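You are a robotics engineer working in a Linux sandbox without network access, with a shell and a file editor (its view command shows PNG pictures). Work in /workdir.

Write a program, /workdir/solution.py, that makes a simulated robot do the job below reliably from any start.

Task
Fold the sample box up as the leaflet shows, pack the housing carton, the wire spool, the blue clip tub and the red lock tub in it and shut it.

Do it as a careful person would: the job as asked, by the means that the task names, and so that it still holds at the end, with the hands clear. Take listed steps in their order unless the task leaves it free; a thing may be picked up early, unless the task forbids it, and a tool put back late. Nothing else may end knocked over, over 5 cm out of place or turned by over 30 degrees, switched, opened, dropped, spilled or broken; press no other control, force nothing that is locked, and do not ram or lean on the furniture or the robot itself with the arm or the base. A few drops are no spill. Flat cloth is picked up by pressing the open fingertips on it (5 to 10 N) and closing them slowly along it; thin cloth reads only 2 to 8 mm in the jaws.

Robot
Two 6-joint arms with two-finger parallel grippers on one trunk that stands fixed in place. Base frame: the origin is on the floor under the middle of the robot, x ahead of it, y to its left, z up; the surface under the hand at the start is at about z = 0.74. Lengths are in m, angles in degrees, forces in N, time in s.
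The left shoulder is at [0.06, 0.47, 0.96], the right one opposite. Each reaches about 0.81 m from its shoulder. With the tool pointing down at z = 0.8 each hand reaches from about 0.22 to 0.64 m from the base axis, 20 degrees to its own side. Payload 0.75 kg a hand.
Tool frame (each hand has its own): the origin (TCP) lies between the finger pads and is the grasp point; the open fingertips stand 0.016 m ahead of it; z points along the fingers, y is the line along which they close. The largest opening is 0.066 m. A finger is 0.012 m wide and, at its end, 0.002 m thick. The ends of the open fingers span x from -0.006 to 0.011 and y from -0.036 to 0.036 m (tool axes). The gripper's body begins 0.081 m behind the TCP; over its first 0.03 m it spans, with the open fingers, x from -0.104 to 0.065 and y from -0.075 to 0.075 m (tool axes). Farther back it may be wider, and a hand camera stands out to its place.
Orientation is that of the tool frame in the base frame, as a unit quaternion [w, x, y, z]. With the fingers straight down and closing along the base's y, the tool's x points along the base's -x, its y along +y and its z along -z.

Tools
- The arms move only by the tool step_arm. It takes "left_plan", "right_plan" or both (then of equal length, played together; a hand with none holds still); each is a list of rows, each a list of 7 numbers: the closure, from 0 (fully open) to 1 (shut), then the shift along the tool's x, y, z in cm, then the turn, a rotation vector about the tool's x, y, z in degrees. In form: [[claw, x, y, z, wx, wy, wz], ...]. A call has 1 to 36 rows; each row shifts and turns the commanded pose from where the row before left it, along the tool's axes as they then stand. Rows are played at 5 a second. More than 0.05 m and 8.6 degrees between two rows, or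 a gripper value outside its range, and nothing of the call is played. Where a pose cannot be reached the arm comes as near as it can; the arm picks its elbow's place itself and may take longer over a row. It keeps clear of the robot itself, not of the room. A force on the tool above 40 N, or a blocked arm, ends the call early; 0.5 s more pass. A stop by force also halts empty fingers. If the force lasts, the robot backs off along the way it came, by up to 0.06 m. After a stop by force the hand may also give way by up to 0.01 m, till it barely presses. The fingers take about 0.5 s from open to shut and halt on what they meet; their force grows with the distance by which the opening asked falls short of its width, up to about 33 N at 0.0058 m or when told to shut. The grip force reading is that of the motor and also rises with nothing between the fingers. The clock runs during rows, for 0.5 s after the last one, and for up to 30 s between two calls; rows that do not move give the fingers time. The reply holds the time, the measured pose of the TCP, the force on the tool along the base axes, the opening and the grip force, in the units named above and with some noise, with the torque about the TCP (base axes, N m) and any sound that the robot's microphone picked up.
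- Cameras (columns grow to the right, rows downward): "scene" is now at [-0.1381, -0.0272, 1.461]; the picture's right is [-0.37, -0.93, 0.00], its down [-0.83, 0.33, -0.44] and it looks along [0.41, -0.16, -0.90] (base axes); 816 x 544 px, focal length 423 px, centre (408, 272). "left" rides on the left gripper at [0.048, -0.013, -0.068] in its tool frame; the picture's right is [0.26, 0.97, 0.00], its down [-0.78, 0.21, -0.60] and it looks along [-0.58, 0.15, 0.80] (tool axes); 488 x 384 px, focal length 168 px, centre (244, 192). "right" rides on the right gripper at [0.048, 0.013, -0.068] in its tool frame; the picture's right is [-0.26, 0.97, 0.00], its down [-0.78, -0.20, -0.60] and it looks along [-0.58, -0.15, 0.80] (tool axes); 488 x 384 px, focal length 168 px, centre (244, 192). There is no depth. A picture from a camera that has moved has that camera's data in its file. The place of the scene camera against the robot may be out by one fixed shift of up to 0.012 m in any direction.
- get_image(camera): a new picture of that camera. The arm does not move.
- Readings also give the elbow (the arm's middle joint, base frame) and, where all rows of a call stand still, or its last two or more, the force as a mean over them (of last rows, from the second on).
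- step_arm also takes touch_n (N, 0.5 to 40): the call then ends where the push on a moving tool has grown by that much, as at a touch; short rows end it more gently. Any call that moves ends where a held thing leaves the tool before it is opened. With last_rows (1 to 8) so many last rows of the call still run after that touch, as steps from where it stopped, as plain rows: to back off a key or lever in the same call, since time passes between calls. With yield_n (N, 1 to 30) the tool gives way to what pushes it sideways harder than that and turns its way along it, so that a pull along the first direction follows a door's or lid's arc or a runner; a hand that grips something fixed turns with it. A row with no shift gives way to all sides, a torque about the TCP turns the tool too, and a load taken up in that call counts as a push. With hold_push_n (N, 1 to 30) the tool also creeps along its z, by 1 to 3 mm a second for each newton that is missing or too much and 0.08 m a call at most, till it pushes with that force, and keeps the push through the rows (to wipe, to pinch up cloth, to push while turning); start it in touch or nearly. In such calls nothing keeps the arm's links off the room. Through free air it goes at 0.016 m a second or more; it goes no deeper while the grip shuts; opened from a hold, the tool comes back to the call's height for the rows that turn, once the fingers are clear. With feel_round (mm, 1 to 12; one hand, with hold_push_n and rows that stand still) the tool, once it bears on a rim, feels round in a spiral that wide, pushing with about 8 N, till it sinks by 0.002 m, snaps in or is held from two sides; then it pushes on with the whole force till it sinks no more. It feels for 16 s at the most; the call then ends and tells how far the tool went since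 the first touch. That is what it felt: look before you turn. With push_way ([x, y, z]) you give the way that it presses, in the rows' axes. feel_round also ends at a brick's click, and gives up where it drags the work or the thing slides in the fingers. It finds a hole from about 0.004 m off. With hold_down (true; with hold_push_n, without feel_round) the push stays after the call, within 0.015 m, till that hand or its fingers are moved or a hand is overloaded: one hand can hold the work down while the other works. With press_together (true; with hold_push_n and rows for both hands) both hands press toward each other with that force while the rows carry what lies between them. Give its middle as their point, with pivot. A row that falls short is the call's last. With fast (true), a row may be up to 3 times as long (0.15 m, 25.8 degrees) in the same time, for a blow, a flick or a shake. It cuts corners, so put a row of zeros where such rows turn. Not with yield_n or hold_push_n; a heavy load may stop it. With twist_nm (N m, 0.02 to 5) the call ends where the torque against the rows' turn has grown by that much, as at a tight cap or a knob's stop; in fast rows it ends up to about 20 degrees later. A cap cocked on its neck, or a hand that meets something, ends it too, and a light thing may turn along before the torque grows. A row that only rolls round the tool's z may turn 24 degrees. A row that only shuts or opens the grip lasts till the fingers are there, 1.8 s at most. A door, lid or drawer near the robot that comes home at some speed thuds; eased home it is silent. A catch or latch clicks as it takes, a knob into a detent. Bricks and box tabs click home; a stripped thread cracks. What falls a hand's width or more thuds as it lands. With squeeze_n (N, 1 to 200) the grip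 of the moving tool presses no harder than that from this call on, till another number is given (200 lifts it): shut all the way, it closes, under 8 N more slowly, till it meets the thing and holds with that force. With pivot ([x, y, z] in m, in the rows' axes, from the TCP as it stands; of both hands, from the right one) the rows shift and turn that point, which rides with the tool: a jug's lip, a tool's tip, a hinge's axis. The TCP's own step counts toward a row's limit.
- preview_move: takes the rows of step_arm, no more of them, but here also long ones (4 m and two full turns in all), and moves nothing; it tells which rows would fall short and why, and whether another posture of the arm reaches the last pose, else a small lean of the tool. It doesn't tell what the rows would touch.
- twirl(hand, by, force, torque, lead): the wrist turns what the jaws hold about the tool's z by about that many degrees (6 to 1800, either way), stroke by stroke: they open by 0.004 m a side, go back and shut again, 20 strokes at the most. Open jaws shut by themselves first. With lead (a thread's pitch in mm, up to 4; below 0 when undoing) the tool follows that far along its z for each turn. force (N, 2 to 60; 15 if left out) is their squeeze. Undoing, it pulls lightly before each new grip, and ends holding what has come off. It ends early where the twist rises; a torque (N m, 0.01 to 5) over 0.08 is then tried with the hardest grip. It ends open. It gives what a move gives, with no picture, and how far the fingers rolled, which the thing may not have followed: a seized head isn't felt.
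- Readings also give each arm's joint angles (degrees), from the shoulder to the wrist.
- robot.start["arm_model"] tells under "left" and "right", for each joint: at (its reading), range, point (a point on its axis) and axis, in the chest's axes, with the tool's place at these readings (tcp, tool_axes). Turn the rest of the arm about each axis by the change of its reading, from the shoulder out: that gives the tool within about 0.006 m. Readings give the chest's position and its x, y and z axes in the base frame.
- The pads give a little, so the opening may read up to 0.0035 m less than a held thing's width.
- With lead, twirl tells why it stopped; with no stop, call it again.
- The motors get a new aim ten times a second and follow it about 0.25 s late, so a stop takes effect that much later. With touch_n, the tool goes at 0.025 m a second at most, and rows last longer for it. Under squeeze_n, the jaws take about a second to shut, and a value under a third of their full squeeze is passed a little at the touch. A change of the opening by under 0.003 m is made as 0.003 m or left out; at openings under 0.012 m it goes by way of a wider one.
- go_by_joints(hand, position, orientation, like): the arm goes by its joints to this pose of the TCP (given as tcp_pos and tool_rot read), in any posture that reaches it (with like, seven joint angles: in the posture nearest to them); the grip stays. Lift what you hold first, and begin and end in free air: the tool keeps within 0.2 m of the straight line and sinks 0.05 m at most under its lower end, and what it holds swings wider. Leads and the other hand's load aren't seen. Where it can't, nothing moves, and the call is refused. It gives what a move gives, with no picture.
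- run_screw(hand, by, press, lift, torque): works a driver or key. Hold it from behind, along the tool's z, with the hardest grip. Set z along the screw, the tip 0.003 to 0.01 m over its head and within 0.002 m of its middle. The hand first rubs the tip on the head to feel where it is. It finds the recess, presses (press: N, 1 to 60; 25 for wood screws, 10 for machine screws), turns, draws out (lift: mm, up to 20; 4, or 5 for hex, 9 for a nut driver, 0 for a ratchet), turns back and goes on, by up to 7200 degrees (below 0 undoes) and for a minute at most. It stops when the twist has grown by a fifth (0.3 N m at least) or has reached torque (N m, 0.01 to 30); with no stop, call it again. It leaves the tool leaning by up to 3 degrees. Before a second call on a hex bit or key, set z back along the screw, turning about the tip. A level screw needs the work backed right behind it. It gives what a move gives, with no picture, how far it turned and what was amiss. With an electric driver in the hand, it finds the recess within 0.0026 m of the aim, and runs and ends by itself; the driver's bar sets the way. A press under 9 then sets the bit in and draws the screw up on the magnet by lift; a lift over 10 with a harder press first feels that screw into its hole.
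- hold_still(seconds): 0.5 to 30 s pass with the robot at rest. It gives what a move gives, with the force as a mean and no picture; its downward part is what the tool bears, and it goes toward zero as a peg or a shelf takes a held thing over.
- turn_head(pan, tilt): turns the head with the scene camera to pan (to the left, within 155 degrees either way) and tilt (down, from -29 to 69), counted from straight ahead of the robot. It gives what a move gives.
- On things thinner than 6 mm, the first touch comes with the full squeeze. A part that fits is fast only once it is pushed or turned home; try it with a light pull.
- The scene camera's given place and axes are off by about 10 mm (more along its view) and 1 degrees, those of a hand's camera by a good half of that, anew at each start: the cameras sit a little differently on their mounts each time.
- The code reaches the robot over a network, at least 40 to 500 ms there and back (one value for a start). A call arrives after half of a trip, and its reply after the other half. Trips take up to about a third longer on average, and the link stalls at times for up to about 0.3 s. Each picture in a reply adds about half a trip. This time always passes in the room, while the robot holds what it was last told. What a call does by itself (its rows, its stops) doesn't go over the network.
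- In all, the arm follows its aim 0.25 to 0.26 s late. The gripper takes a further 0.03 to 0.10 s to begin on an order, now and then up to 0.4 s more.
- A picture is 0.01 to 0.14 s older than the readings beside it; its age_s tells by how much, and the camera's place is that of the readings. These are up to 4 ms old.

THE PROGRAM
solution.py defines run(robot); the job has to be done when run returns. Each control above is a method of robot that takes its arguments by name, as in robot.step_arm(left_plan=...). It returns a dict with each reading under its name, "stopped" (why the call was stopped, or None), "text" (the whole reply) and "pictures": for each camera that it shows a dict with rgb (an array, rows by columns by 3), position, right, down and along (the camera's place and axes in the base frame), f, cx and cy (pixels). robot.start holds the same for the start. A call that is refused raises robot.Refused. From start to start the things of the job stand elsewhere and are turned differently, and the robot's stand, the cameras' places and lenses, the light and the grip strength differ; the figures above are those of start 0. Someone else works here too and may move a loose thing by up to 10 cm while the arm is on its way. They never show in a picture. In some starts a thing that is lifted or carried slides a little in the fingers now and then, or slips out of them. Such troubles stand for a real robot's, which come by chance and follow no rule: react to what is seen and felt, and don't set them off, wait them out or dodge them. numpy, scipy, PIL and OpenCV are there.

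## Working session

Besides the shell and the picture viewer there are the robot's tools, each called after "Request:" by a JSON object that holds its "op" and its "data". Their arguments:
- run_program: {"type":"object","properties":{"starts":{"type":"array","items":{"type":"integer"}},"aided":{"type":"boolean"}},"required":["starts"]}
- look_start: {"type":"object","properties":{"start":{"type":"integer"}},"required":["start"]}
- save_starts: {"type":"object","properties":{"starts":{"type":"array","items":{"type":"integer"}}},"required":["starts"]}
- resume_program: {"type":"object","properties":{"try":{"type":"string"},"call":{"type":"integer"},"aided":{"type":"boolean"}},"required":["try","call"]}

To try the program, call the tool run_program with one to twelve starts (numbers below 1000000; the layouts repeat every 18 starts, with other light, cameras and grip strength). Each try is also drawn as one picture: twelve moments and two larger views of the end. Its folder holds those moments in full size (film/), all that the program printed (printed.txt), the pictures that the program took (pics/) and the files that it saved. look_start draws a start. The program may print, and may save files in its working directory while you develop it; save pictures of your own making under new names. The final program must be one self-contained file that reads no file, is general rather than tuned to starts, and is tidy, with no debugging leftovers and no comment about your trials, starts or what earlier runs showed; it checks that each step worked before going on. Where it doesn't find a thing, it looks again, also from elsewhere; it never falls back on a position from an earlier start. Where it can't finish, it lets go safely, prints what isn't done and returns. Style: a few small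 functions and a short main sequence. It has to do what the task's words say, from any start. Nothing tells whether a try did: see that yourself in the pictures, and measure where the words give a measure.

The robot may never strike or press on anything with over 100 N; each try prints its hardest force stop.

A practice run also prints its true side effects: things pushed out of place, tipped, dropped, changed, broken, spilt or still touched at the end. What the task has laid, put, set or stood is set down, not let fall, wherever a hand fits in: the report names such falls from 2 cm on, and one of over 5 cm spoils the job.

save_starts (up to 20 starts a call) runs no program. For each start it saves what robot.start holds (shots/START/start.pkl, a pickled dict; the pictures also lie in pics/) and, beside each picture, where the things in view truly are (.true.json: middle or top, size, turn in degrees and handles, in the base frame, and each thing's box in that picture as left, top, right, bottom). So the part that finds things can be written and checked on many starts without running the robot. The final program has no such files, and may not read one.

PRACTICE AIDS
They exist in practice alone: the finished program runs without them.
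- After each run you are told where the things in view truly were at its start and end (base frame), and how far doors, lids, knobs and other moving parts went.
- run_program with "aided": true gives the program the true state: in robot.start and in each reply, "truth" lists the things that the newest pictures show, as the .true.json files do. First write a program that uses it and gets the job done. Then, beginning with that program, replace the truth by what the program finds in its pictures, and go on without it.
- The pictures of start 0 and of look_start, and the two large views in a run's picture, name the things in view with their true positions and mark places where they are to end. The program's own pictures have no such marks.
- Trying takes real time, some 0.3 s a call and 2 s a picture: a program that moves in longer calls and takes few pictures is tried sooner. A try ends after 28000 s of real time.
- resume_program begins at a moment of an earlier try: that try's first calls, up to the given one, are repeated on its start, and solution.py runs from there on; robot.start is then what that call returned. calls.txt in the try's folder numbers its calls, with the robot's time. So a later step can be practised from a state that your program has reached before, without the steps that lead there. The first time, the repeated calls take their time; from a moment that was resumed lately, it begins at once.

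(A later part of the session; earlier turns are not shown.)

```bash
cd /workdir; cp v/a.png v/ends090.png; cat dev/ends.py; python3 dev/ends.py 094; ls runs/094_start3302/pics | grep png | tr '\n' ' '; echo; awk '{printf "%s:%s:%s ", $1,$2,substr($4,1,4)}' runs/094_start3302/calls.txt | cut -c2600-
```

```text
import sys,cv2,numpy as np,glob,os
rows=[]
for R in sorted(glob.glob(f'/workdir/runs/{sys.argv[1]}*'),key=lambda r:int(r.split('start')[1])):
    if len(sys.argv)>2 and R.split('start')[1] not in sys.argv[2:]: continue
    key=lambda f:int(os.path.basename(f).split('_')[0])
    L=sorted(glob.glob(R+'/pics/*_left.png'),key=key)[-1]; Rr=sorted(glob.glob(R+'/pics/*_right.png'),key=key)[-1]
    F=sorted(glob.glob(R+'/film/*'))
    a=cv2.resize(cv2.imread(L)[40:230,130:380],(395,300),interpolation=cv2.INTER_CUBIC); b=cv2.resize(cv2.imread(Rr)[:130,150:440],(669,300),interpolation=cv2.INTER_CUBIC)
    f=cv2.imread(R+'/film.png')[600:1000,20:620]; c=cv2.imread([x for x in F if 'end' not in x][-1]); H,W=c.shape[:2]
    c=cv2.resize(c[int(H*.33):int(H*.66),int(W*.36):int(W*.66)],(409,300),interpolation=cv2.INTER_CUBIC)
    im=(255*(np.hstack([a,b,c])/255.)**.75).astype('u1'); cv2.putText(im,R.split('_')[-1],(4,16),0,.55,(0,255,255),2); rows.append(im)
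cv2.imwrite('/workdir/v/a.png',np.vstack(rows))
000_left.png 000_right.png 000_scene.png 005_scene.png 008_right.png 010_right.png 013_right.png 015_right.png 018_right.png 020_right.png 024_left.png 027_left.png 029_left.png 032_left.png 034_left.png 037_left.png 039_scene.png 040_scene.png 041_scene.png 042_scene.png 046_right.png 050_scene.png 053_right.png 058_scene.png 061_right.png 072_right.png 083_right.png 093_right.png 101_right.png 109_right.png 112_scene.png 115_right.png 126_right.png 135_right.png 142_scene.png 144_right.png 146_scene.png 149_right.png 157_right.png 159_scene.png 160_scene.png 162_right.png 164_right.png 166_right.png 169_right.png 172_left.png 174_left.png 177_left.png 179_left.png 181_scene.png 182_scene.png 185_left.png 189_right.png 197_right.png 200_right.png 208_right.png 211_right.png 218_right.png 222_right.png 228_right.png 233_scene.png 236_right.png 240_left.png 247_left.png 250_left.png 257_left.png 261_scene.png 265_right.png 272_right.png 277_right.png 298_left.png 302_scene.png 304_left.png 307_left.png 318_right.png 322_right.png 331_right.png 336_right.png 339_right.png 348_right.png 351_right.png 359_right.png 367_scene.png 369_left.png 372_left.png 378_left.png 381_left.png 388_left.png 391_left.png 397_left.png 400_left.png 406_left.png 408_scene.png 410_left.png 432_right.png 
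ep 185:456.5:get_ 186:459.4:go_b 187:460.5:step 188:460.9:get_ 189:464.8:step 190:472.9:step 191:477.3:step 192:481.0:step 193:483.9:step 194:484.3:get_ 195:486.7:step 196:489.4:go_b 197:491.8:go_b 198:492.1:get_ 199:495.9:go_b 200:497.2:step 201:497.5:get_ 202:500.4:step 203:503.1:go_b 204:504.6:step 205:505.0:get_ 206:508.8:step 207:517.0:step 208:520.8:step 209:524.3:step 210:527.2:step 211:527.5:get_ 212:530.4:go_b 213:532.0:step 214:532.3:get_ 215:536.3:step 216:544.4:step 217:548.3:step 218:551.8:step 219:554.7:step 220:555.1:get_ 221:557.7:step 222:560.0:go_b 223:562.6:go_b 224:563.0:get_ 225:566.8:go_b 226:569.1:go_b 227:570.8:step 228:571.2:get_ 229:575.1:step 230:577.8:step 231:580.1:step 232:583.0:step 233:588.7:step 234:591.8:step 235:592.2:get_ 236:593.8:go_b 237:596.7:go_b 238:598.0:step 239:598.3:get_ 240:601.2:step 241:606.7:step 242:609.0:step 243:610.4:step 244:611.6:step 245:612.9:step 246:614.6:step 247:616.3:step 248:617.8:step 249:619.4:step 250:621.7:step 251:624.0:step 252:625.7:step 253:627.9:step 254:629.7:step 255:632.4:step 256:634.5:step 257:637.0:go_b 258:638.4:go_b 259:638.8:get_ 260:646.9:step 261:648.6:step 262:651.0:go_b 263:651.5:get_ 264:655.3:go_b 265:655.7:get_ 266:657.4:go_b 267:659.0:step 268:659.3:get_ 269:663.3:step 270:666.2:step 271:668.5:go_b 272:673.2:step 273:677.2:step 274:682.3:step 275:685.4:step 276:688.6:step 277:690.6:go_b 278:691.0:get_ 279:693.5:step 280:696.0:go_b 281:697.6:step 282:698.0:get_ 283:701.9:step 284:710.0:step 285:717.5:step 286:721.2:step 287:722.2:step 288:726.7:step 289:728.5:go_b 290:728.9:get_ 291:731.5:step 292:732.9:step 293:734.3:step 294:735.6:go_b 295:736.0:get_ 296:739.7:go_b 297:741.3:step 298:741.8:get_ 299:745.4:step 300:753.6:step 301:761.3:step 302:765.0:step 303:766.5:step 304:769.6:step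 305:771.5:go_b 306:771.9:get_ 307:775.5:go_b 308:777.0:step 309:777.5:get_ 310:781.5:step 311:785.0:step 312:792.7:step 313:794.2:step 314:797.3:step 315:800.6:step 316:802.1:go_b 317:802.4:get_ 318:804.9:step 319:806.4:step 320:807.6:step 321:810.3:step 322:812.8:go_b 323:814.7:go_b 324:815.0:get_ 325:818.9:go_b 326:819.3:get_ 327:822.4:go_b 328:823.6:step 329:823.9:get_ 330:826.8:step 331:829.5:step 332:835.4:step 333:837.5:step 334:840.8:step 335:841.2:get_ 336:843.3:go_b 337:844.4:step 338:844.9:get_ 339:847.6:step 340:849.9:step 341:855.8:step 342:857.9:step 343:861.0:step 344:861.4:get_ 345:863.5:go_b 346:864.6:step 347:865.0:get_ 348:867.7:step 349:870.0:step 350:877.4:step 351:879.5:step 352:882.8:step 353:883.2:get_ 354:885.1:go_b 355:886.1:step 356:886.5:get_ 357:889.2:step 358:891.5:step 359:897.4:step 360:899.5:step 361:903.0:step 362:903.4:get_ 363:906.0:go_b 364:906.5:get_ 365:910.1:go_b 366:910.5:get_ 367:913.1:go_b 368:916.2:step 369:918.5:go_b 370:926.7:step 371:931.5:step 372:933.9:step 373:936.2:step 374:940.2:step 375:942.4:step 376:944.6:step 377:946.8:step 378:952.7:step 379:955.1:step 380:957.3:go_b 381:959.9:go_b 382:968.0:step 383:971.2:step 384:973.6:go_b 385:976.6:go_b 386:978.6:step 387:979.0:get_ 388:981.8:step 389:983.9:step 390:986.4:go_b 
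```

View /workdir/v/a.png

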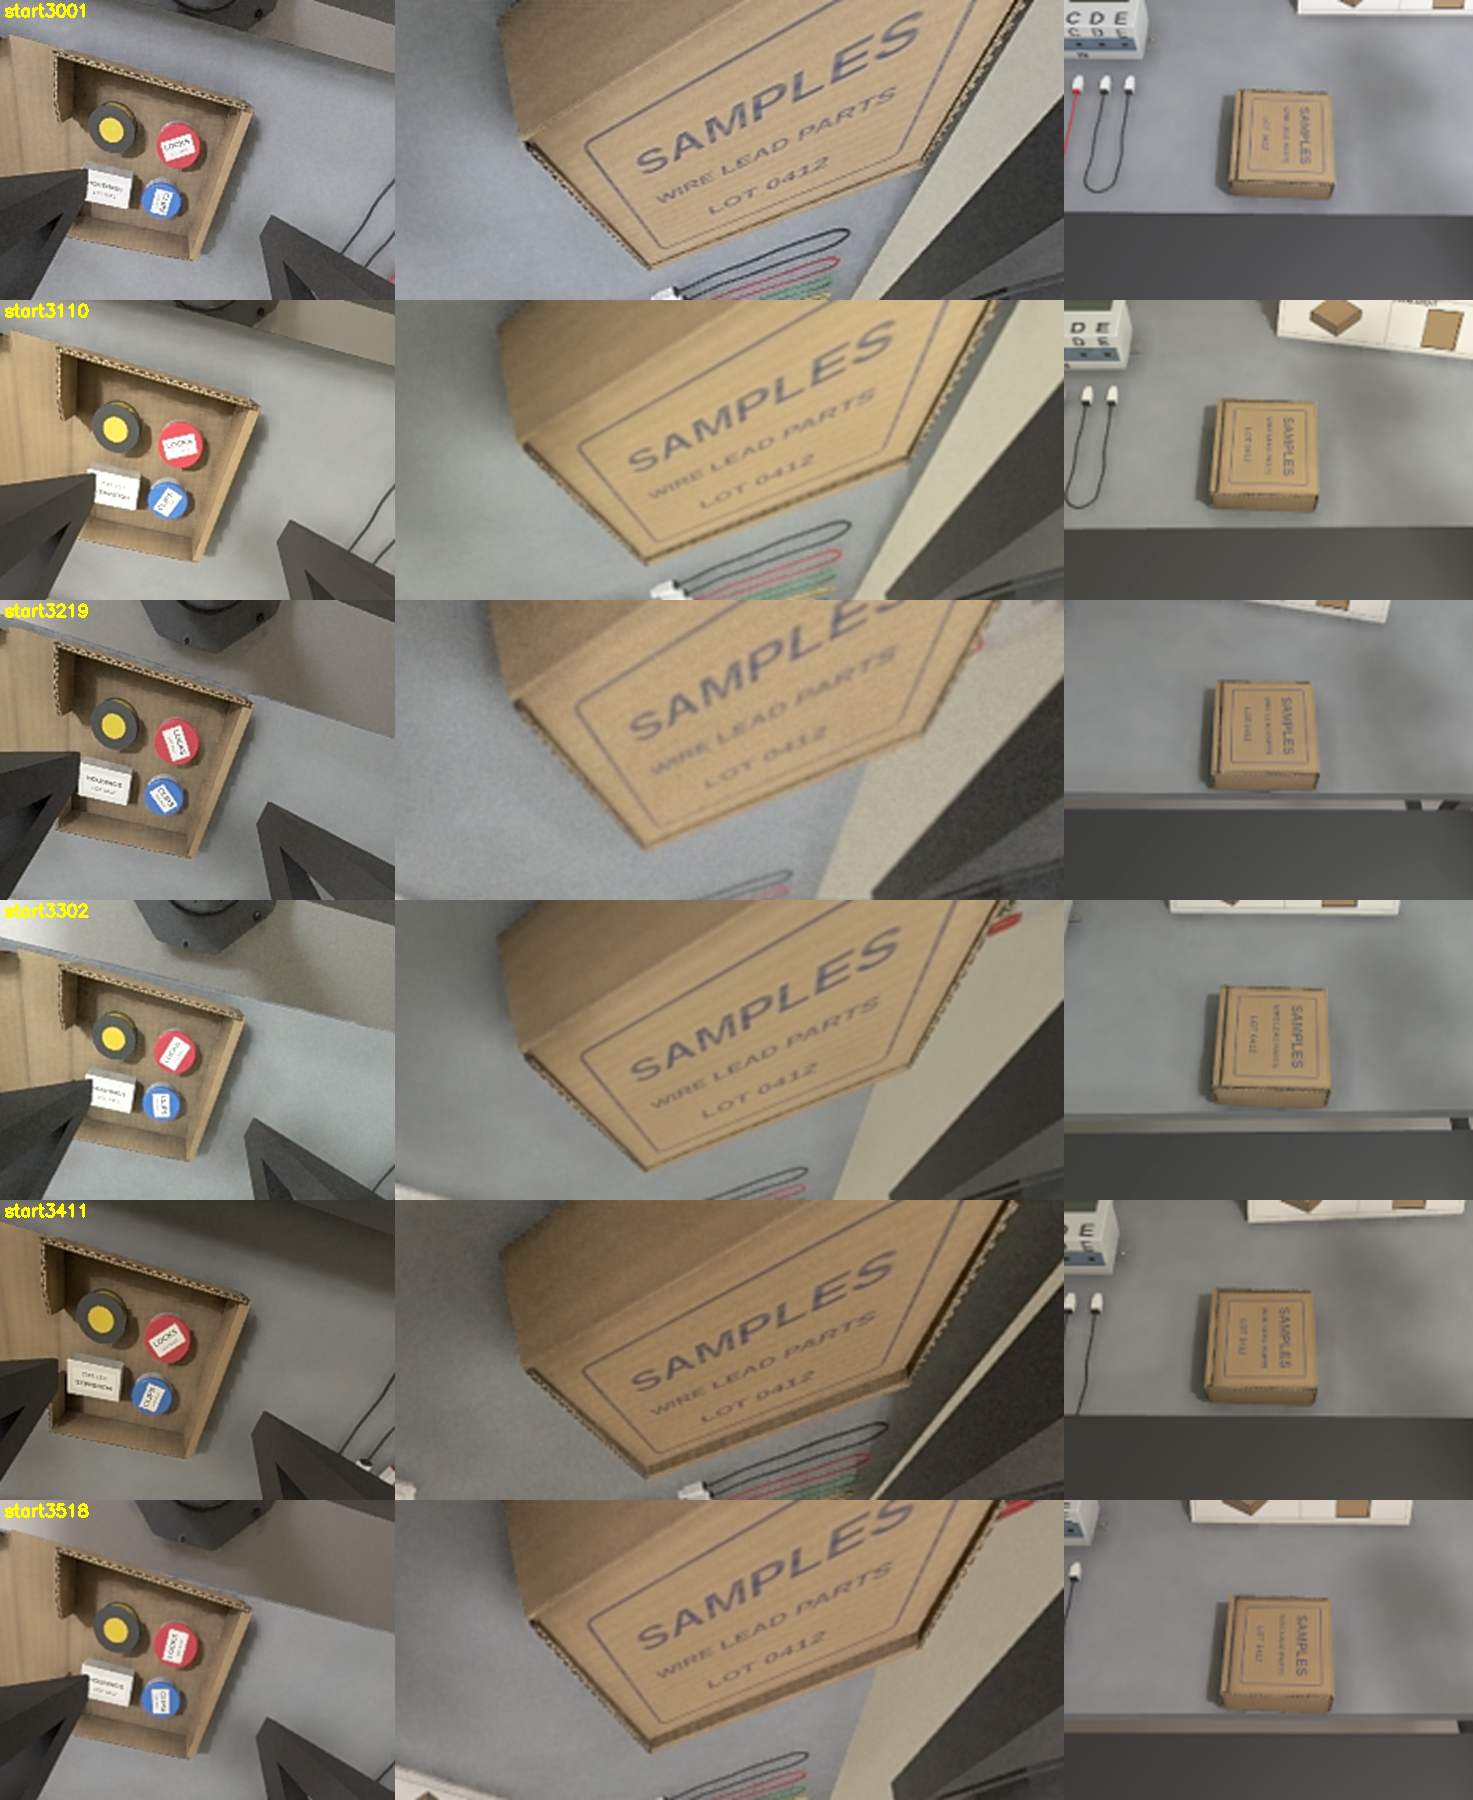

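Request:
{"op": "run_program", "data": {"starts": [3600,3709,3818,3909,4000,4109]}}

```text
start 3600: the program ran to its end; ended at 1008 s after 453 calls; force stops 2, the hardest at 40 N; side effects: none; picture: runs/095_start3600/film.png
truly, at the start (base frame, m): sample box middle [0.339, -0.216, 0.741], turned -167.0 degrees; housing carton middle [0.286, 0.046, 0.751], turned -101.0 degrees; sample box inside top [0.34, -0.218, 0.743], turned -167.0 degrees; wire spool middle [0.492, 0.062, 0.751], turned -16.0 degrees; blue clip tub middle [0.525, -0.127, 0.751], turned 113.0 degrees; red lock tub middle [0.368, 0.114, 0.751], turned 20.0 degrees; sample box left back ear middle [0.47, -0.294, 0.741], turned to 0.0 degrees (shut 90.0, open 0.0); sample box left lid wing middle [0.483, -0.397, 0.741], turned to 0.0 degrees (shut 90.0, open 0.0); sample box back wall middle [0.363, -0.319, 0.741], turned to -0.0 degrees (shut 90.0, open 0.0); sample box lid middle [0.385, -0.416, 0.741], turned to 0.0 degrees (shut 90.0, open 0.0); sample box left side middle [0.447, -0.192, 0.741], turned to 0.0 degrees (shut 90.0, open 0.0); black test lead middle [0.348, 0.229, 0.743]; leaflet middle [0.701, -0.279, 0.873], turned -95.0 degrees; sample box lid flap middle [0.407, -0.51, 0.741], turned to 0.0 degrees (shut 90.0, open 0.0); black lead plug middle [0.467, 0.206, 0.746], turned -90.0 degrees; sample box inner wall middle [0.304, -0.062, 0.741], turned to 0.0 degrees (shut 90.0, open 0.0)
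truly, at the end (base frame, m): sample box middle [0.348, -0.014, 0.741], turned 177.0 degrees; housing carton middle [0.378, -0.047, 0.754], turned -93.0 degrees; sample box inside top [0.348, -0.016, 0.743], turned 177.0 degrees; wire spool middle [0.315, -0.045, 0.754], turned -84.0 degrees; blue clip tub middle [0.381, 0.015, 0.754], turned 163.0 degrees; red lock tub middle [0.317, 0.017, 0.754], turned -22.0 degrees; red test lead middle [0.348, 0.327, 0.743]; black test lead middle [0.348, 0.229, 0.743]; green lead plug middle [0.467, 0.402, 0.746], turned -90.0 degrees; red lead plug middle [0.467, 0.35, 0.746], turned -90.0 degrees; red lead plug middle [0.467, 0.304, 0.746], turned -90.0 degrees; black lead plug middle [0.467, 0.252, 0.746], turned -90.0 degrees
truly, parts that move: sample box left back ear turns from 90 (shut) to 0 (open) degrees: 0 at the start, -13.2 to 154.6 on the way, 89.4 at the end; sample box left lid wing turns from 90 (shut) to 0 (open) degrees: 0 at the start, -0.6 to 148.2 on the way, 87.9 at the end; sample box back wall turns from 90 (shut) to 0 (open) degrees: -0 at the start, -3.4 to 90.6 on the way, 87.3 at the end; sample box lid turns from 90 (shut) to 0 (open) degrees: 0 at the start, -3.5 to 92.7 on the way, 92.6 at the end; sample box left side turns from 90 (shut) to 0 (open) degrees: 0 at the start, 0 to 142.4 on the way, 89.2 at the end; sample box lid flap turns from 90 (shut) to 0 (open) degrees: 0 at the start, -18.8 to 124.8 on the way, 86 at the end; sample box inner wall turns from 90 (shut) to 0 (open) degrees: 0 at the start, 0 to 109.7 on the way, 90.9 at the end; sample box right lid wing turns from 90 (shut) to 0 (open) degrees: 0 at the start, 0 to 149.2 on the way, 88.3 at the end
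Trouble: stopped in row 1 (right hand): the force on the tool passed its limit at 40 N (the readings are from after the stop); the commanded pose is now the measured one
Trouble: stopped in row 1 (right hand): the force on the tool passed its limit at 40 N (the readings are from after the stop); the commanded pose is now the measured one
The box is folded, packed and shut.

start 3709: the program ran to its end; ended at 809 s after 377 calls; force stops 0; side effects: none; picture: runs/095_start3709/film.png
truly, at the start (base frame, m): sample box middle [0.337, -0.103, 0.741], turned -172.0 degrees; housing carton middle [0.46, 0.242, 0.751], turned 18.0 degrees; sample box inside top [0.338, -0.105, 0.743], turned -172.0 degrees; wire spool middle [0.279, 0.183, 0.751], turned -10.0 degrees; blue clip tub middle [0.364, 0.157, 0.751], turned 83.0 degrees; red lock tub middle [0.591, 0.126, 0.751], turned 45.0 degrees; sample box back wall middle [0.353, -0.207, 0.741], turned to -0.0 degrees (shut 90.0, open 0.0); sample box right side middle [0.228, -0.119, 0.741], turned to 0.0 degrees (shut 90.0, open 0.0); sample box front wall middle [0.322, 0.001, 0.741], turned to -0.0 degrees (shut 90.0, open 0.0); sample box left side middle [0.446, -0.087, 0.741], turned to 0.0 degrees (shut 90.0, open 0.0); sample box wall top middle [0.318, 0.028, 0.741], turned to -0.0 degrees (shut 90.0, open 0.0); sample box right back ear middle [0.244, -0.223, 0.741], turned to 0.0 degrees (shut 90.0, open 0.0); sample box right front ear middle [0.213, -0.013, 0.741], turned to -0.0 degrees (shut 90.0, open 0.0); sample box left back ear middle [0.461, -0.191, 0.741], turned to 0.0 degrees (shut 90.0, open 0.0); sample box left front ear middle [0.43, 0.019, 0.741], turned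 to -0.0 degrees (shut 90.0, open 0.0); sample box inner wall middle [0.314, 0.054, 0.741], turned to 0.0 degrees (shut 90.0, open 0.0)
truly, at the end (base frame, m): sample box middle [0.34, -0.023, 0.741], turned 177.0 degrees; housing carton middle [0.369, -0.057, 0.754], turned -93.0 degrees; sample box inside top [0.34, -0.024, 0.743], turned 177.0 degrees; wire spool middle [0.303, -0.056, 0.754], turned -67.0 degrees; blue clip tub middle [0.373, 0.007, 0.754], turned 35.0 degrees; red lock tub middle [0.309, 0.013, 0.754], turned -14.0 degrees; red test lead middle [0.348, 0.427, 0.743]; black test lead middle [0.348, 0.329, 0.743]; red lead plug middle [0.467, 0.404, 0.746], turned -90.0 degrees; red lead plug middle [0.467, 0.45, 0.746], turned -90.0 degrees; black lead plug middle [0.467, 0.352, 0.746], turned -90.0 degrees; green lead plug middle [0.467, 0.502, 0.746], turned -90.0 degrees; orange t-shirt middle [0.411, -0.649, 0.77], its own corners (two of the hem, then the upper outer ends) [[0.357, -0.667, 0.741], [0.369, -0.604, 0.741], [0.398, -0.553, 0.741], [0.457, -0.671, 0.745]], the middle of its top edge [0.4, -0.596, 0.771], 21% lying open; black lead plug middle [0.467, 0.306, 0.746], turned -90.0 degrees
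truly, parts that move: sample box back wall turns from 90 (shut) to 0 (open) degrees: -0 at the start, -2.8 to 90.7 on the way, 87.9 at the end; sample box right side turns from 90 (shut) to 0 (open) degrees: 0 at the start, 0 to 145.6 on the way, 89.3 at the end; sample box front wall turns from 90 (shut) to 0 (open) degrees: -0 at the start, -2.8 to 91.3 on the way, 89.4 at the end; sample box left side turns from 90 (shut) to 0 (open) degrees: 0 at the start, 0 to 142.8 on the way, 89.3 at the end; sample box wall top turns from 90 (shut) to 0 (open) degrees: -0 at the start, -0.3 to 97.1 on the way, 88.1 at the end; sample box right back ear turns from 90 (shut) to 0 (open) degrees: 0 at the start, -21.1 to 157.4 on the way, 92.4 at the end; sample box right front ear turns from 90 (shut) to 0 (open) degrees: -0 at the start, -20.8 to 145.4 on the way, 89.6 at the end; sample box left back ear turns from 90 (shut) to 0 (open) degrees: 0 at the start, -14.1 to 153.6 on the way, 89.9 at the end
The box is folded, packed and shut.

start 3818: the program ran to its end; ended at 907 s after 412 calls; force stops 0; side effects: none; picture: runs/095_start3818/film.png
truly, at the start (base frame, m): sample box middle [0.5, -0.327, 0.741], turned 139.0 degrees; housing carton middle [0.476, 0.084, 0.751], turned -108.0 degrees; sample box inside top [0.499, -0.328, 0.743], turned 139.0 degrees; wire spool middle [0.47, -0.047, 0.751], turned 18.0 degrees; blue clip tub middle [0.369, 0.044, 0.751], turned -155.0 degrees; red lock tub middle [0.601, -0.091, 0.751], turned 124.0 degrees; sample box right back ear middle [0.348, -0.334, 0.741], turned to 0.0 degrees (shut 90.0, open 0.0); sample box right side middle [0.417, -0.255, 0.741], turned to 0.0 degrees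 (shut 90.0, open 0.0); sample box right lid wing middle [0.288, -0.419, 0.741], turned to 0.0 degrees (shut 90.0, open 0.0); sample box right front ear middle [0.487, -0.174, 0.741], turned to -0.0 degrees (shut 90.0, open 0.0); sample box back wall middle [0.431, -0.406, 0.741], turned to -0.0 degrees (shut 90.0, open 0.0); sample box lid middle [0.366, -0.482, 0.741], turned to -0.0 degrees (shut 90.0, open 0.0); sample box front wall middle [0.569, -0.247, 0.741], turned to -0.0 degrees (shut 90.0, open 0.0); black test lead middle [0.448, 0.229, 0.743]; sample box wall top middle [0.587, -0.227, 0.741], turned to -0.0 degrees (shut 90.0, open 0.0); sample box inner wall middle [0.604, -0.207, 0.741], turned to 0.0 degrees (shut 90.0, open 0.0)
truly, at the end (base frame, m): sample box middle [0.388, 0.013, 0.741], turned 178.0 degrees; housing carton middle [0.418, -0.023, 0.754], turned -92.0 degrees; sample box inside top [0.388, 0.011, 0.743], turned 178.0 degrees; wire spool middle [0.353, -0.02, 0.754], turned -23.0 degrees; blue clip tub middle [0.42, 0.043, 0.754], turned 168.0 degrees; red lock tub middle [0.355, 0.044, 0.754], turned 178.0 degrees; red test lead middle [0.448, 0.327, 0.743]; black test lead middle [0.448, 0.229, 0.743]
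truly, parts that move: sample box right back ear turns from 90 (shut) to 0 (open) degrees: 0 at the start, -22.2 to 158 on the way, 89.4 at the end; sample box right side turns from 90 (shut) to 0 (open) degrees: 0 at the start, 0 to 146 on the way, 89.2 at the end; sample box right lid wing turns from 90 (shut) to 0 (open) degrees: 0 at the start, 0 to 149 on the way, 88.1 at the end; sample box right front ear turns from 90 (shut) to 0 (open) degrees: -0 at the start, -21.9 to 145.5 on the way, 89.6 at the end; sample box back wall turns from 90 (shut) to 0 (open) degrees: -0 at the start, -2.3 to 90.6 on the way, 87.3 at the end; sample box lid turns from 90 (shut) to 0 (open) degrees: -0 at the start, -3.2 to 92.8 on the way, 92.8 at the end; sample box front wall turns from 90 (shut) to 0 (open) degrees: -0 at the start, -2.8 to 90.9 on the way, 89.4 at the end; sample box wall top turns from 90 (shut) to 0 (open) degrees: -0 at the start, -0.4 to 97.7 on the way, 89.1 at the end
Trouble: the flap did not go in
The box is folded, packed and shut.

start 3909: the program ran to its end; ended at 334 s after 150 calls; force stops 0; side effects: none; picture: runs/095_start3909/film.png
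truly, at the start (base frame, m): sample box middle [0.35, -0.116, 0.741], turned -158.0 degrees; housing carton middle [0.304, 0.216, 0.751], turned 91.0 degrees; sample box inside top [0.351, -0.117, 0.743], turned -158.0 degrees; wire spool middle [0.548, 0.074, 0.751], turned 131.0 degrees; blue clip tub middle [0.396, 0.13, 0.751], turned -26.0 degrees; red lock tub middle [0.436, 0.231, 0.751], turned -134.0 degrees; sample box front wall middle [0.311, -0.018, 0.741], turned to -0.0 degrees (shut 90.0, open 0.0); sample box right side middle [0.248, -0.157, 0.741], turned to 0.0 degrees (shut 90.0, open 0.0); sample box wall top middle [0.301, 0.007, 0.741], turned to -0.0 degrees (shut 90.0, open 0.0); sample box back wall middle [0.39, -0.214, 0.741], turned to -0.0 degrees (shut 90.0, open 0.0); sample box left side middle [0.453, -0.075, 0.741], turned to 0.0 degrees (shut 90.0, open 0.0); sample box right front ear middle [0.208, -0.057, 0.741], turned to -0.0 degrees (shut 90.0, open 0.0); sample box inner wall middle [0.291, 0.031, 0.741], turned to 0.0 degrees (shut 90.0, open 0.0); sample box right back ear middle [0.287, -0.254, 0.741], turned to 0.0 degrees (shut 90.0, open 0.0); sample box left front ear middle [0.412, 0.025, 0.741], turned to -0.0 degrees (shut 90.0, open 0.0); sample box left back ear middle [0.491, -0.172, 0.741], turned to 0.0 degrees (shut 90.0, open 0.0)
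truly, at the end (base frame, m): sample box middle [0.346, -0.089, 0.741], turned -163.0 degrees; housing carton middle [0.469, 0.166, 0.751], turned 144.0 degrees; sample box inside top [0.346, -0.09, 0.743], turned -163.0 degrees; wire spool middle [0.548, 0.074, 0.751], turned 131.0 degrees; blue clip tub middle [0.504, 0.228, 0.751], turned -9.0 degrees; red lock tub middle [0.436, 0.231, 0.751], turned -134.0 degrees; red test lead middle [0.348, 0.427, 0.743]; sample box right lid wing middle [0.309, -0.317, 0.742], turned to 0.2 degrees (shut 90.0, open 0.0); black test lead middle [0.348, 0.329, 0.743]; sample box right back ear middle [0.27, -0.22, 0.742], turned to 0.2 degrees (shut 90.0, open 0.0); sample box lid flap middle [0.431, -0.377, 0.741], turned to 0.0 degrees (shut 90.0, open 0.0); sample box lid middle [0.404, -0.285, 0.742], turned to -0.0 degrees (shut 90.0, open 0.0); red lead plug middle [0.467, 0.404, 0.746], turned -90.0 degrees; red lead plug middle [0.467, 0.45, 0.746], turned -90.0 degrees; black lead plug middle [0.467, 0.352, 0.746], turned -90.0 degrees; green lead plug middle [0.467, 0.502, 0.746], turned -90.0 degrees
truly, parts that move: sample box front wall turns from 90 (shut) to 0 (open) degrees: -0 at the start, -0 to 0.4 on the way, -0 at the end; sample box right side turns from 90 (shut) to 0 (open) degrees: 0 at the start, 0 to 0.4 on the way, 0.4 at the end; sample box wall top turns from 90 (shut) to 0 (open) degrees: -0 at the start, -0 to -0 on the way, 0 at the end; sample box back wall turns from 90 (shut) to 0 (open) degrees: -0 at the start, -0 to 0.4 on the way, 0 at the end; sample box left side turns from 90 (shut) to 0 (open) degrees: 0 at the start, 0 to 56.1 on the way, 26.4 at the end; sample box right front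 ear turns from 90 (shut) to 0 (open) degrees: -0 at the start, -0 to -0 on the way, 0 at the end; sample box inner wall turns from 90 (shut) to 0 (open) degrees: 0 at the start, 0 to 0 on the way, -0 at the end; sample box right back ear turns from 90 (shut) to 0 (open) degrees: 0 at the start, 0 to 0.2 on the way, 0.2 at the end
Trouble: the right hand cannot reach its place
Trouble: stopped in row 8 (right hand): the held thing left the tool; the commanded pose is now the measured one
Trouble: the right hand cannot reach its place
Trouble: the right hand cannot reach its place
Trouble: the right hand cannot reach its place
Trouble: the right hand cannot reach its place
Not done: fold up the far side; fold up the near side; measure the box again; square the sides and fold in the back ears; fold in the front ears; fold and lock the front wall; fold the back wall, the wings and the flap; pack the parts; shut the lid

start 4000: the program ran to its end; ended at 849 s after 379 calls; force stops 0; side effects: none; picture: runs/095_start4000/film.png
truly, at the start (base frame, m): sample box middle [0.421, -0.126, 0.741], turned 159.0 degrees; housing carton middle [0.322, 0.191, 0.751], turned 9.0 degrees; sample box inside top [0.42, -0.128, 0.743], turned 159.0 degrees; wire spool middle [0.37, 0.294, 0.751], turned -61.0 degrees; blue clip tub middle [0.543, 0.116, 0.751], turned 141.0 degrees; red lock tub middle [0.508, 0.218, 0.751], turned 77.0 degrees; black lead plug middle [0.467, 0.356, 0.746], turned -90.0 degrees; black test lead middle [0.348, 0.379, 0.743]; sample box right side middle [0.318, -0.086, 0.741], turned to 0.0 degrees (shut 90.0, open 0.0); black lead plug middle [0.467, 0.402, 0.746], turned -90.0 degrees; sample box right back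 ear middle [0.28, -0.184, 0.741], turned to 0.0 degrees (shut 90.0, open 0.0); sample box back wall middle [0.383, -0.224, 0.741], turned to -0.0 degrees (shut 90.0, open 0.0); sample box right front ear middle [0.358, 0.014, 0.741], turned to -0.0 degrees (shut 90.0, open 0.0); sample box front wall middle [0.459, -0.028, 0.741], turned to -0.0 degrees (shut 90.0, open 0.0); red lead plug middle [0.467, 0.454, 0.746], turned -90.0 degrees; sample box inner wall middle [0.479, 0.021, 0.741], turned to 0.0 degrees (shut 90.0, open 0.0)
truly, at the end (base frame, m): sample box middle [0.331, -0.029, 0.741], turned 179.0 degrees; housing carton middle [0.36, -0.064, 0.754], turned -91.0 degrees; sample box inside top [0.331, -0.031, 0.743], turned 179.0 degrees; wire spool middle [0.296, -0.061, 0.754], turned -117.0 degrees; blue clip tub middle [0.361, 0.001, 0.754], turned 86.0 degrees; red lock tub middle [0.297, 0.003, 0.754], turned 15.0 degrees; black test lead middle [0.348, 0.379, 0.743]; red test lead middle [0.348, 0.477, 0.743]; orange t-shirt middle [0.411, -0.599, 0.77], its own corners (two of the hem, then the upper outer ends) [[0.357, -0.617, 0.741], [0.369, -0.554, 0.741], [0.398, -0.503, 0.741], [0.457, -0.621, 0.745]], the middle of its top edge [0.4, -0.546, 0.771], 21% lying open; black lead plug middle [0.467, 0.402, 0.746], turned -90.0 degrees; red lead plug middle [0.467, 0.454, 0.746], turned -90.0 degrees; black lead plug middle [0.467, 0.356, 0.746], turned -90.0 degrees; red lead plug middle [0.467, 0.5, 0.746], turned -90.0 degrees; green lead plug middle [0.467, 0.552, 0.746], turned -90.0 degrees; sample box right back ear middle [0.269, -0.106, 0.765], turned to 89.4 degrees (shut 90.0, open 0.0); sample box back wall middle [0.329,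 -0.112, 0.765], turned to 87.3 degrees (shut 90.0, open 0.0)
truly, parts that move: sample box right side turns from 90 (shut) to 0 (open) degrees: 0 at the start, 0 to 145.9 on the way, 89.2 at the end; sample box right back ear turns from 90 (shut) to 0 (open) degrees: 0 at the start, -21.8 to 157.5 on the way, 89.4 at the end; sample box back wall turns from 90 (shut) to 0 (open) degrees: -0 at the start, -3 to 90.8 on the way, 87.3 at the end; sample box right front ear turns from 90 (shut) to 0 (open) degrees: -0 at the start, -21.5 to 145.6 on the way, 89.6 at the end; sample box front wall turns from 90 (shut) to 0 (open) degrees: -0 at the start, -2.4 to 91 on the way, 89.4 at the end; sample box inner wall turns from 90 (shut) to 0 (open) degrees: 0 at the start, 0 to 108.9 on the way, 90.1 at the end; sample box wall top turns from 90 (shut) to 0 (open) degrees: -0 at the start, -0.3 to 97.5 on the way, 89.4 at the end; sample box right lid wing turns from 90 (shut) to 0 (open) degrees: 0 at the start, 0 to 148.3 on the way, 87.9 at the end
Trouble: the hand missed the wire spool
The box is folded, packed and shut.

start 4109: the program ran to its end; ended at 953 s after 430 calls; force stops 0; side effects: none; picture: runs/095_start4109/film.png
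truly, at the start (base frame, m): sample box middle [0.42, -0.222, 0.741], turned 165.0 degrees; housing carton middle [0.499, 0.229, 0.751], turned 120.0 degrees; sample box inside top [0.419, -0.224, 0.743], turned 165.0 degrees; wire spool middle [0.309, 0.235, 0.751], turned -68.0 degrees; blue clip tub middle [0.288, 0.085, 0.751], turned -121.0 degrees; red lock tub middle [0.376, 0.114, 0.751], turned 26.0 degrees; sample box right side middle [0.313, -0.195, 0.741], turned to 0.0 degrees (shut 90.0, open 0.0); sample box front wall middle [0.446, -0.12, 0.741], turned to -0.0 degrees (shut 90.0, open 0.0); sample box right front ear middle [0.34, -0.091, 0.741], turned to -0.0 degrees (shut 90.0, open 0.0); sample box wall top middle [0.453, -0.094, 0.741], turned to -0.0 degrees (shut 90.0, open 0.0); sample box right back ear middle [0.287, -0.296, 0.741], turned to 0.0 degrees (shut 90.0, open 0.0); sample box back wall middle [0.393, -0.324, 0.741], turned to -0.0 degrees (shut 90.0, open 0.0); sample box inner wall middle [0.459, -0.069, 0.741], turned to 0.0 degrees (shut 90.0, open 0.0); sample box left side middle [0.526, -0.25, 0.741], turned to 0.0 degrees (shut 90.0, open 0.0); sample box left front ear middle [0.553, -0.146, 0.741], turned to -0.0 degrees (shut 90.0, open 0.0); black test lead middle [0.348, 0.329, 0.743]
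truly, at the end (base frame, m): sample box middle [0.336, -0.032, 0.741], turned 177.0 degrees; housing carton middle [0.365, -0.068, 0.754], turned 88.0 degrees; sample box inside top [0.336, -0.034, 0.743], turned 177.0 degrees; wire spool middle [0.3, -0.066, 0.754], turned -117.0 degrees; blue clip tub middle [0.368, -0.004, 0.754], turned -151.0 degrees; red lock tub middle [0.304, -0.003, 0.754], turned -17.0 degrees; red test lead middle [0.348, 0.427, 0.743]; black test lead middle [0.348, 0.329, 0.743]; red lead plug middle [0.467, 0.404, 0.746], turned -90.0 degrees; red lead plug middle [0.467, 0.45, 0.746], turned -90.0 degrees; black lead plug middle [0.467, 0.352, 0.746], turned -90.0 degrees; green lead plug middle [0.467, 0.502, 0.746], turned -90.0 degrees; black lead plug middle [0.467, 0.306, 0.746], turned -90.0 degrees; orange t-shirt middle [0.411, -0.649, 0.77], its own corners (two of the hem, then the upper outer ends) [[0.357, -0.667, 0.741], [0.369, -0.604, 0.741], [0.399, -0.552, 0.741], [0.457, -0.67, 0.745]], the middle of its top edge [0.4, -0.596, 0.771], 21% lying open; sample box right back ear middle [0.272, -0.108, 0.765], turned to 89.4 degrees (shut 90.0, open 0.0); sample box back wall middle [0.332, -0.115, 0.765], turned to 87.3 degrees (shut 90.0, open 0.0)
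truly, parts that move: sample box right side turns from 90 (shut) to 0 (open) degrees: 0 at the start, 0 to 146.4 on the way, 89.3 at the end; sample box front wall turns from 90 (shut) to 0 (open) degrees: -0 at the start, -2.5 to 91 on the way, 89.4 at the end; sample box right front ear turns from 90 (shut) to 0 (open) degrees: -0 at the start, -22.9 to 145.3 on the way, 89.6 at the end; sample box wall top turns from 90 (shut) to 0 (open) degrees: -0 at the start, -0.3 to 98.3 on the way, 90.4 at the end; sample box right back ear turns from 90 (shut) to 0 (open) degrees: 0 at the start, -23.2 to 157.9 on the way, 89.4 at the end; sample box back wall turns from 90 (shut) to 0 (open) degrees: -0 at the start, -3.3 to 90.7 on the way, 87.3 at the end; sample box inner wall turns from 90 (shut) to 0 (open) degrees: 0 at the start, 0 to 108.3 on the way, 88.7 at the end; sample box left side turns from 90 (shut) to 0 (open) degrees: 0 at the start, 0 to 142.4 on the way, 89.3 at the end
Trouble: the near back ear does not stay folded
Trouble: the right hand lost the card
The box is folded, packed and shut.
```

```bash
cd /workdir; md5sum solution.py; ls runs/095_start3909/pics | grep png | tr '\n' ' '; echo; awk '{printf "%s:%s:%s ", $1,$2,substr($4,1,4)}' runs/095_start3909/calls.txt | cut -c500-; echo; cat src/f_pack.py; python3 dev/ends.py 095 3600 3709 3818 4000 4109
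```

```text
c440d6fd3aa5c5325bdf704dc7bf4bab  solution.py
000_left.png 000_right.png 000_scene.png 005_scene.png 008_right.png 010_right.png 013_right.png 015_right.png 018_right.png 020_right.png 024_left.png 027_left.png 029_left.png 032_left.png 034_left.png 037_left.png 039_scene.png 040_scene.png 041_scene.png 042_scene.png 046_left.png 057_left.png 070_right.png 074_scene.png 077_right.png 089_right.png 099_right.png 107_right.png 112_scene.png 114_right.png 116_scene.png 119_right.png 126_scene.png 128_right.png 130_scene.png 133_right.png 137_scene.png 140_right.png 145_scene.png 147_right.png 149_scene.png 152_right.png 156_scene.png 158_right.png 160_scene.png 163_right.png 167_scene.png 169_right.png 171_scene.png 174_right.png 
.8:step 41:83.9:step 42:87.2:step 43:88.6:go_b 44:89.7:step 45:90.0:get_ 46:92.8:step 47:95.3:step 48:99.0:step 49:101.1:step 50:104.5:step 51:107.0:go_b 52:109.3:go_b 53:110.5:step 54:110.8:get_ 55:116.2:step 56:118.4:go_b 57:118.8:get_ 58:122.6:go_b 59:123.9:step 60:124.3:get_ 61:127.0:step 62:133.3:step 63:135.3:step 64:136.9:step 65:138.4:step 66:140.2:step 67:142.2:step 68:144.9:step 69:145.2:get_ 70:148.1:step 71:154.3:step 72:155.8:step 73:157.8:step 74:159.3:step 75:160.8:step 76:164.1:step 77:164.5:get_ 78:167.9:step 79:174.2:step 80:176.3:step 81:177.7:step 82:179.2:step 83:181.7:step 84:182.1:get_ 85:186.3:step 86:188.4:step 87:191.0:go_b 88:191.4:get_ 89:197.9:go_b 90:198.2:get_ 91:201.4:go_b 92:201.8:get_ 93:206.4:go_b 94:207.7:step 95:208.1:get_ 96:210.8:step 97:213.3:step 98:216.2:step 99:218.3:step 100:220.5:go_b 101:220.9:get_ 102:227.2:go_b 103:227.7:get_ 104:230.9:go_b 105:231.3:get_ 106:235.4:go_b 107:236.9:step 108:237.3:get_ 109:243.3:step 110:245.5:go_b 111:245.9:get_ 112:249.7:go_b 113:251.0:step 114:251.4:get_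 115:254.5:step 116:256.6:step 117:259.4:go_b 118:259.8:get_ 119:266.2:go_b 120:266.6:get_ 121:269.9:go_b 122:270.2:get_ 123:274.9:go_b 124:276.1:step 125:276.5:get_ 126:279.7:step 127:281.7:step 128:284.3:go_b 129:284.7:get_ 130:290.9:go_b 131:291.3:get_ 132:294.5:go_b 133:294.8:get_ 134:299.4:go_b 135:300.6:step 136:301.0:get_ 137:304.2:step 138:306.3:step 139:308.9:go_b 140:309.2:get_ 141:315.6:go_b 142:315.9:get_ 143:319.1:go_b 144:319.4:get_ 145:324.0:go_b 146:325.3:step 147:325.7:get_ 148:328.9:step 149:331.0:step 150:333.6:go_b 



# ---------------------------------------------------------------- moving the parts

SLOTS = list(product((32, -32), (-34, 30)))
LEANS = (0, 12, 22, 30, 37)
ABOVE = 1e5 * Z


def facing(place, arm):
    """A pose at this place whose -y points to the arm's shoulder."""
    dx, dy, _ = arm.shoulder - place
    return shift(*place) @ turn(Z, np.degrees(np.arctan2(dx, -dy)))


def holding(lean, tilt):
    """The hand round a part at the origin, closing along x and leaning to -y and to x."""
    return shift(z=7 + 0.4 * abs(tilt)) @ turn(X, lean) @ turn(Y, tilt) @ tip(-1)


class Packer(Looker):
    """Clears the parts out of the box's way and packs them."""

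    def places(self, but=None):
        return [pose[:3, 3] for name, pose in self.parts.items() if name != but]

    def stretch(self, name, arm):
        return distance(self.parts[name][:3, 3], arm.shoulder)

    def off_box(self):
        return clearance(shadow(self.box, PLAN, ABOVE))

    def crowding(self, places, outward):
        """How near the camera and the motor of a hand at these places come to bulky things."""
        cells = [(places + span * outward - PLAN[0, 0])[..., 1::-1] / CELL for span in (-80, 60)]
        return sum((40 - sample(self.headroom, cell)).clip(0) for cell in cells)

    def carriage(self, start, goal):
        """A part's way from one pose to another, as low as the things on the table allow."""
        edges, way = self.box.standing(), []
        for pose in [blend(start, goal, t) for t in np.linspace(0, 1, 9)]:
            near = edges[distance(edges, pose[:3, 3]) < 80]
            way.append(shift(z=near[:, 2].max(initial=TABLE + HEIGHT) + 12 - pose[2, 3]) @ pose)
        return [start, *way, goal]

    def choose_grip(self, arm, name, goal, leans=LEANS):
        """How to turn the hand on a part, and hold it, so that it can be taken to the goal."""
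        part, edges = self.parts[name], self.box.standing()
        straight = facing(part[:3, 3], arm)
        poses = ([straight @ turn(Z, yaw) for yaw in range(-120, 121, 20)] if PARTS[name][1]
                 else [part @ turn(Z, yaw) for yaw in (90, -90)])

        def cost(pose):
            room = min(min(distance(edges, finger).min(initial=99) - 8,
                           distance(self.places(name), finger).min() - 28)
                       for finger in apply(pose, [36 * X, -36 * X]))
            crowding = self.crowding(pose[None, :3, 3], pose[:3, 1]).item()
            return abs(rotvec(inv(straight) @ pose)[2]) + 20 * max(0, 10 - room) + 4 * crowding

        poses = sorted(poses, key=cost)[:3]
        for tilts, lean, pose in product([[0], [10, -10]], leans, poses):
            for hold in [holding(lean, tilt) for tilt in tilts]:
                way = [shift(z=70) @ pose, *self.carriage(pose, goal)]
                if arm.margin([step @ hold for step in way]) > 7:
                    return pose, hold
        return None

    def spot(self, arm, name, level, within=110):
        """Update a part's place from the hand's picture; returns by how much it changed."""
        before = self.parts.pop(name)
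        pose = find_part(self.picture(arm), name, shift(*before[:2, 3], level), within)
        self.note_part(name, pose)
        need(pose is not None, f"the {name} is not where it should be")
        self.parts[name] = pose
        return distance(pose[:3, 3], before[:3, 3])

    def note_part(self, *a):
        pass

    def pick(self, arm, name, goal, leans):
        """Look at a part from above and grip it; returns its pose and the hand's hold on it."""
        for _ in range(3):
            grip = self.choose_grip(arm, name, goal, leans)
            need(grip, f"the {name} is out of reach")
            pose, hold = grip
            self.jump(arm, shift(z=85) @ pose @ hold)
            self.move(arm, Step(shift(z=65) @ pose @ hold, OPEN))
            if self.spot(arm, name, pose[2, 3]) < 25:
                break
        seen = self.parts[name]
        error = 0 if PARTS[name][1] else (rotvec(inv(pose) @ seen)[2] % 180) - 90
        pose = pose_of((pose @ turn(Z, error))[:3, :3], seen[:3, 3])
        self.move(arm, Step(shift(z=35) @ pose @ hold), Step(pose @ hold, pace=10), Step(rows=2))
        need(arm.pose[2, 3] < arm.aim[2, 3] + 7, f"a finger came down on the {name}")
        self.move(arm, Step(gap=0, rows=4), Step(rows=2))
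        need(-8 < arm.opening - 2 * PARTS[name][0][1] < 4, f"the hand missed the {name}")
        return pose, hold

    def move_part(self, arm, name, goal, leans=LEANS):
        self.park(self.left if arm is self.right else self.right)
        pose, hold = self.pick(arm, name, goal, leans)
        way = [step @ hold for step in self.carriage(pose, goal)]
        arm.way_back = way[-2::-1]
        self.move(arm, Step(way[1], pace=12), *map(Step, way[2:-1]),
                  Step(shift(z=25) @ way[-1], pace=12), Step(rows=2))
        need(arm.opening > 25, f"the {name} was lost on the way")
        if arm.pose[2, 3] > arm.aim[2, 3] + 7:
            self.shunned.append(goal[:3, 3])
            raise Trouble(f"something is in the way of the {name}")
        self.move(arm, Step(shift(z=-1) @ way[-1], pace=8), Step(rows=2))
        arm.way_back, self.parts[name] = [], goal @ turn(Z, 90)
        self.move(arm, Step(gap=arm.opening + 13, rows=3), Step(rows=1),
                  Step(shift(z=30) @ way[-1], pace=12), Step(shift(z=80) @ way[-1]), Step(gap=OPEN))

    def relocate(self, arm, name, allowed, cost=0):
        """Move a part to the best bare place of those allowed; False if this hand cannot."""
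        open_table, reach = clearance(~self.table), distance(PLAN, arm.shoulder)
        apart = np.min([distance(PLAN, place) for place in self.places(name) + self.shunned], 0)
        way = distance(PLAN, self.parts[name][:3, 3])
        crowding = self.crowding(PLAN, unit((PLAN - arm.shoulder) * (1, 1, 0)))
        allowed = (allowed & (open_table > 40) & (apart > 60) & (way > 10) & (crowding < 15)
                   & (reach < 672) & (PLAN[..., 0] > 285) & (self.off_box() > 40))
        cost = (cost + 0.1 * way + 0.7 * (70 - open_table).clip(0) + 2 * (70 - apart).clip(0)
                + crowding + (np.abs(reach - 430) - 100).clip(0))
        goal = facing(PLAN.reshape(-1, 3)[(cost + 1e6 * ~allowed).argmin()], arm)
        if not (allowed.any() and self.choose_grip(arm, name, goal)):
            return False
        self.move_part(arm, name, goal)
        return True

    def room(self, stations):
        """Where on PLAN a part would be in the way of the box or the hands at these stations."""
        taken = np.zeros(PLAN.shape[:2], bool)
        for start, end in zip([self.box] + stations, stations):
            for t in np.linspace(0, 1, 6):
                taken |= shadow(Box(blend(start.pose, end.pose, t), start.angles), PLAN, ABOVE)
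        x, y, _ = np.moveaxis(apply(inv(stations[-1].pose), PLAN), -1, 0)
        return (clearance(taken) < 30) | (np.abs(x + 20) < 85) & (y > 0) & (y < 270)

    def clear_way(self, stations):
        """Move loose parts out of the room; a hand that cannot puts them where the other can."""
        room, middle = self.room(stations), distance(PLAN, (360, 0))
        choices = list(product([[clearance(room) > 14], [middle < 90, middle]], self.arms))
        for _ in range(2 * len(PARTS)):
            names = [name for name in self.loose(30)
                     if room.flat[distance(PLAN, self.parts[name][:3, 3]).argmin()]]
            if not names:
                return self.park()
            name = min(names, key=lambda name: self.stretch(name, self.left))
            need(any(self.relocate(arm, name, *where) for where, arm in choices),
                 f"there is no room for the {name}")
        raise Trouble("the parts could not be cleared away")

    def loose(self, slack=0):
        """The parts that do not lie in the tray, clear of its walls."""
        places = {name: apply(inv(self.box.pose), self.parts[name][:3, 3]) for name in PARTS}
        return [name for name, (x, y, _) in places.items() if not self.packed and (
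            self.box.angles["front"] < 80 or abs(x) > 50 + slack or abs(y + 5) > 44 + slack)]

    def free_slot(self, arm, name):
        """The free place in the tray farthest from the arm, and how the hand may lean there."""
        side = np.sign(arm.shoulder[1])
        spots = grid((0, -4, CARD / 2), (44, 38), 2).reshape(-1, 3)
        cost = np.min([distance(spots, slot) for slot in SLOTS], 0) + spots @ (-0.02, 0.1 * side, 0)
        for place in apply(inv(self.box.pose), self.places(name)):
            cost += 5 * (60 - distance(spots, place)).clip(0)
        spot = spots[cost.argmin()]
        slot = levelled(self.box.pose) @ shift(*spot) @ turn(Z, 90 + 90 * side)
        return slot, LEANS[:4] if side * spot[1] < -20 else LEANS[:3]

    def stow(self, name):
        """Put a part in the tray and see that it lies there, or else bring it nearer."""
        arms = sorted(self.arms, key=lambda arm: self.stretch(name, arm))
        for arm in arms:
            slot, leans = self.free_slot(arm, name)
            if self.choose_grip(arm, name, slot, leans):
                self.move_part(arm, name, slot, leans)
                return self.spot(arm, name, TABLE + CARD, 12)
        need(any(self.relocate(arm, name, distance(PLAN, arm.shoulder) < 590) for arm in arms),
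             f"the {name} is out of reach")

    def pack(self):
        """Put the parts in the tray, one after the other."""
        self.inspect(self.left, 20)
        self.headroom = np.minimum(self.headroom, self.off_box() + 15)
        for _ in range(3 * len(PARTS)):
            if self.loose():
                self.stow(self.loose()[0])
        need(not self.loose(), f"not in the box: {', '.join(self.loose())}")
        self.packed = True
```

Request:
{"op": "save_starts", "data": {"starts": [3909,3818,3600]}}

```text
shots/3909: start.pkl, pics/000_scene.true.json, pics/000_right.true.json, pics/000_left.true.json
shots/3818: start.pkl, pics/000_scene.true.json, pics/000_right.true.json, pics/000_left.true.json
shots/3600: start.pkl, pics/000_scene.true.json, pics/000_right.true.json, pics/000_left.true.json
```

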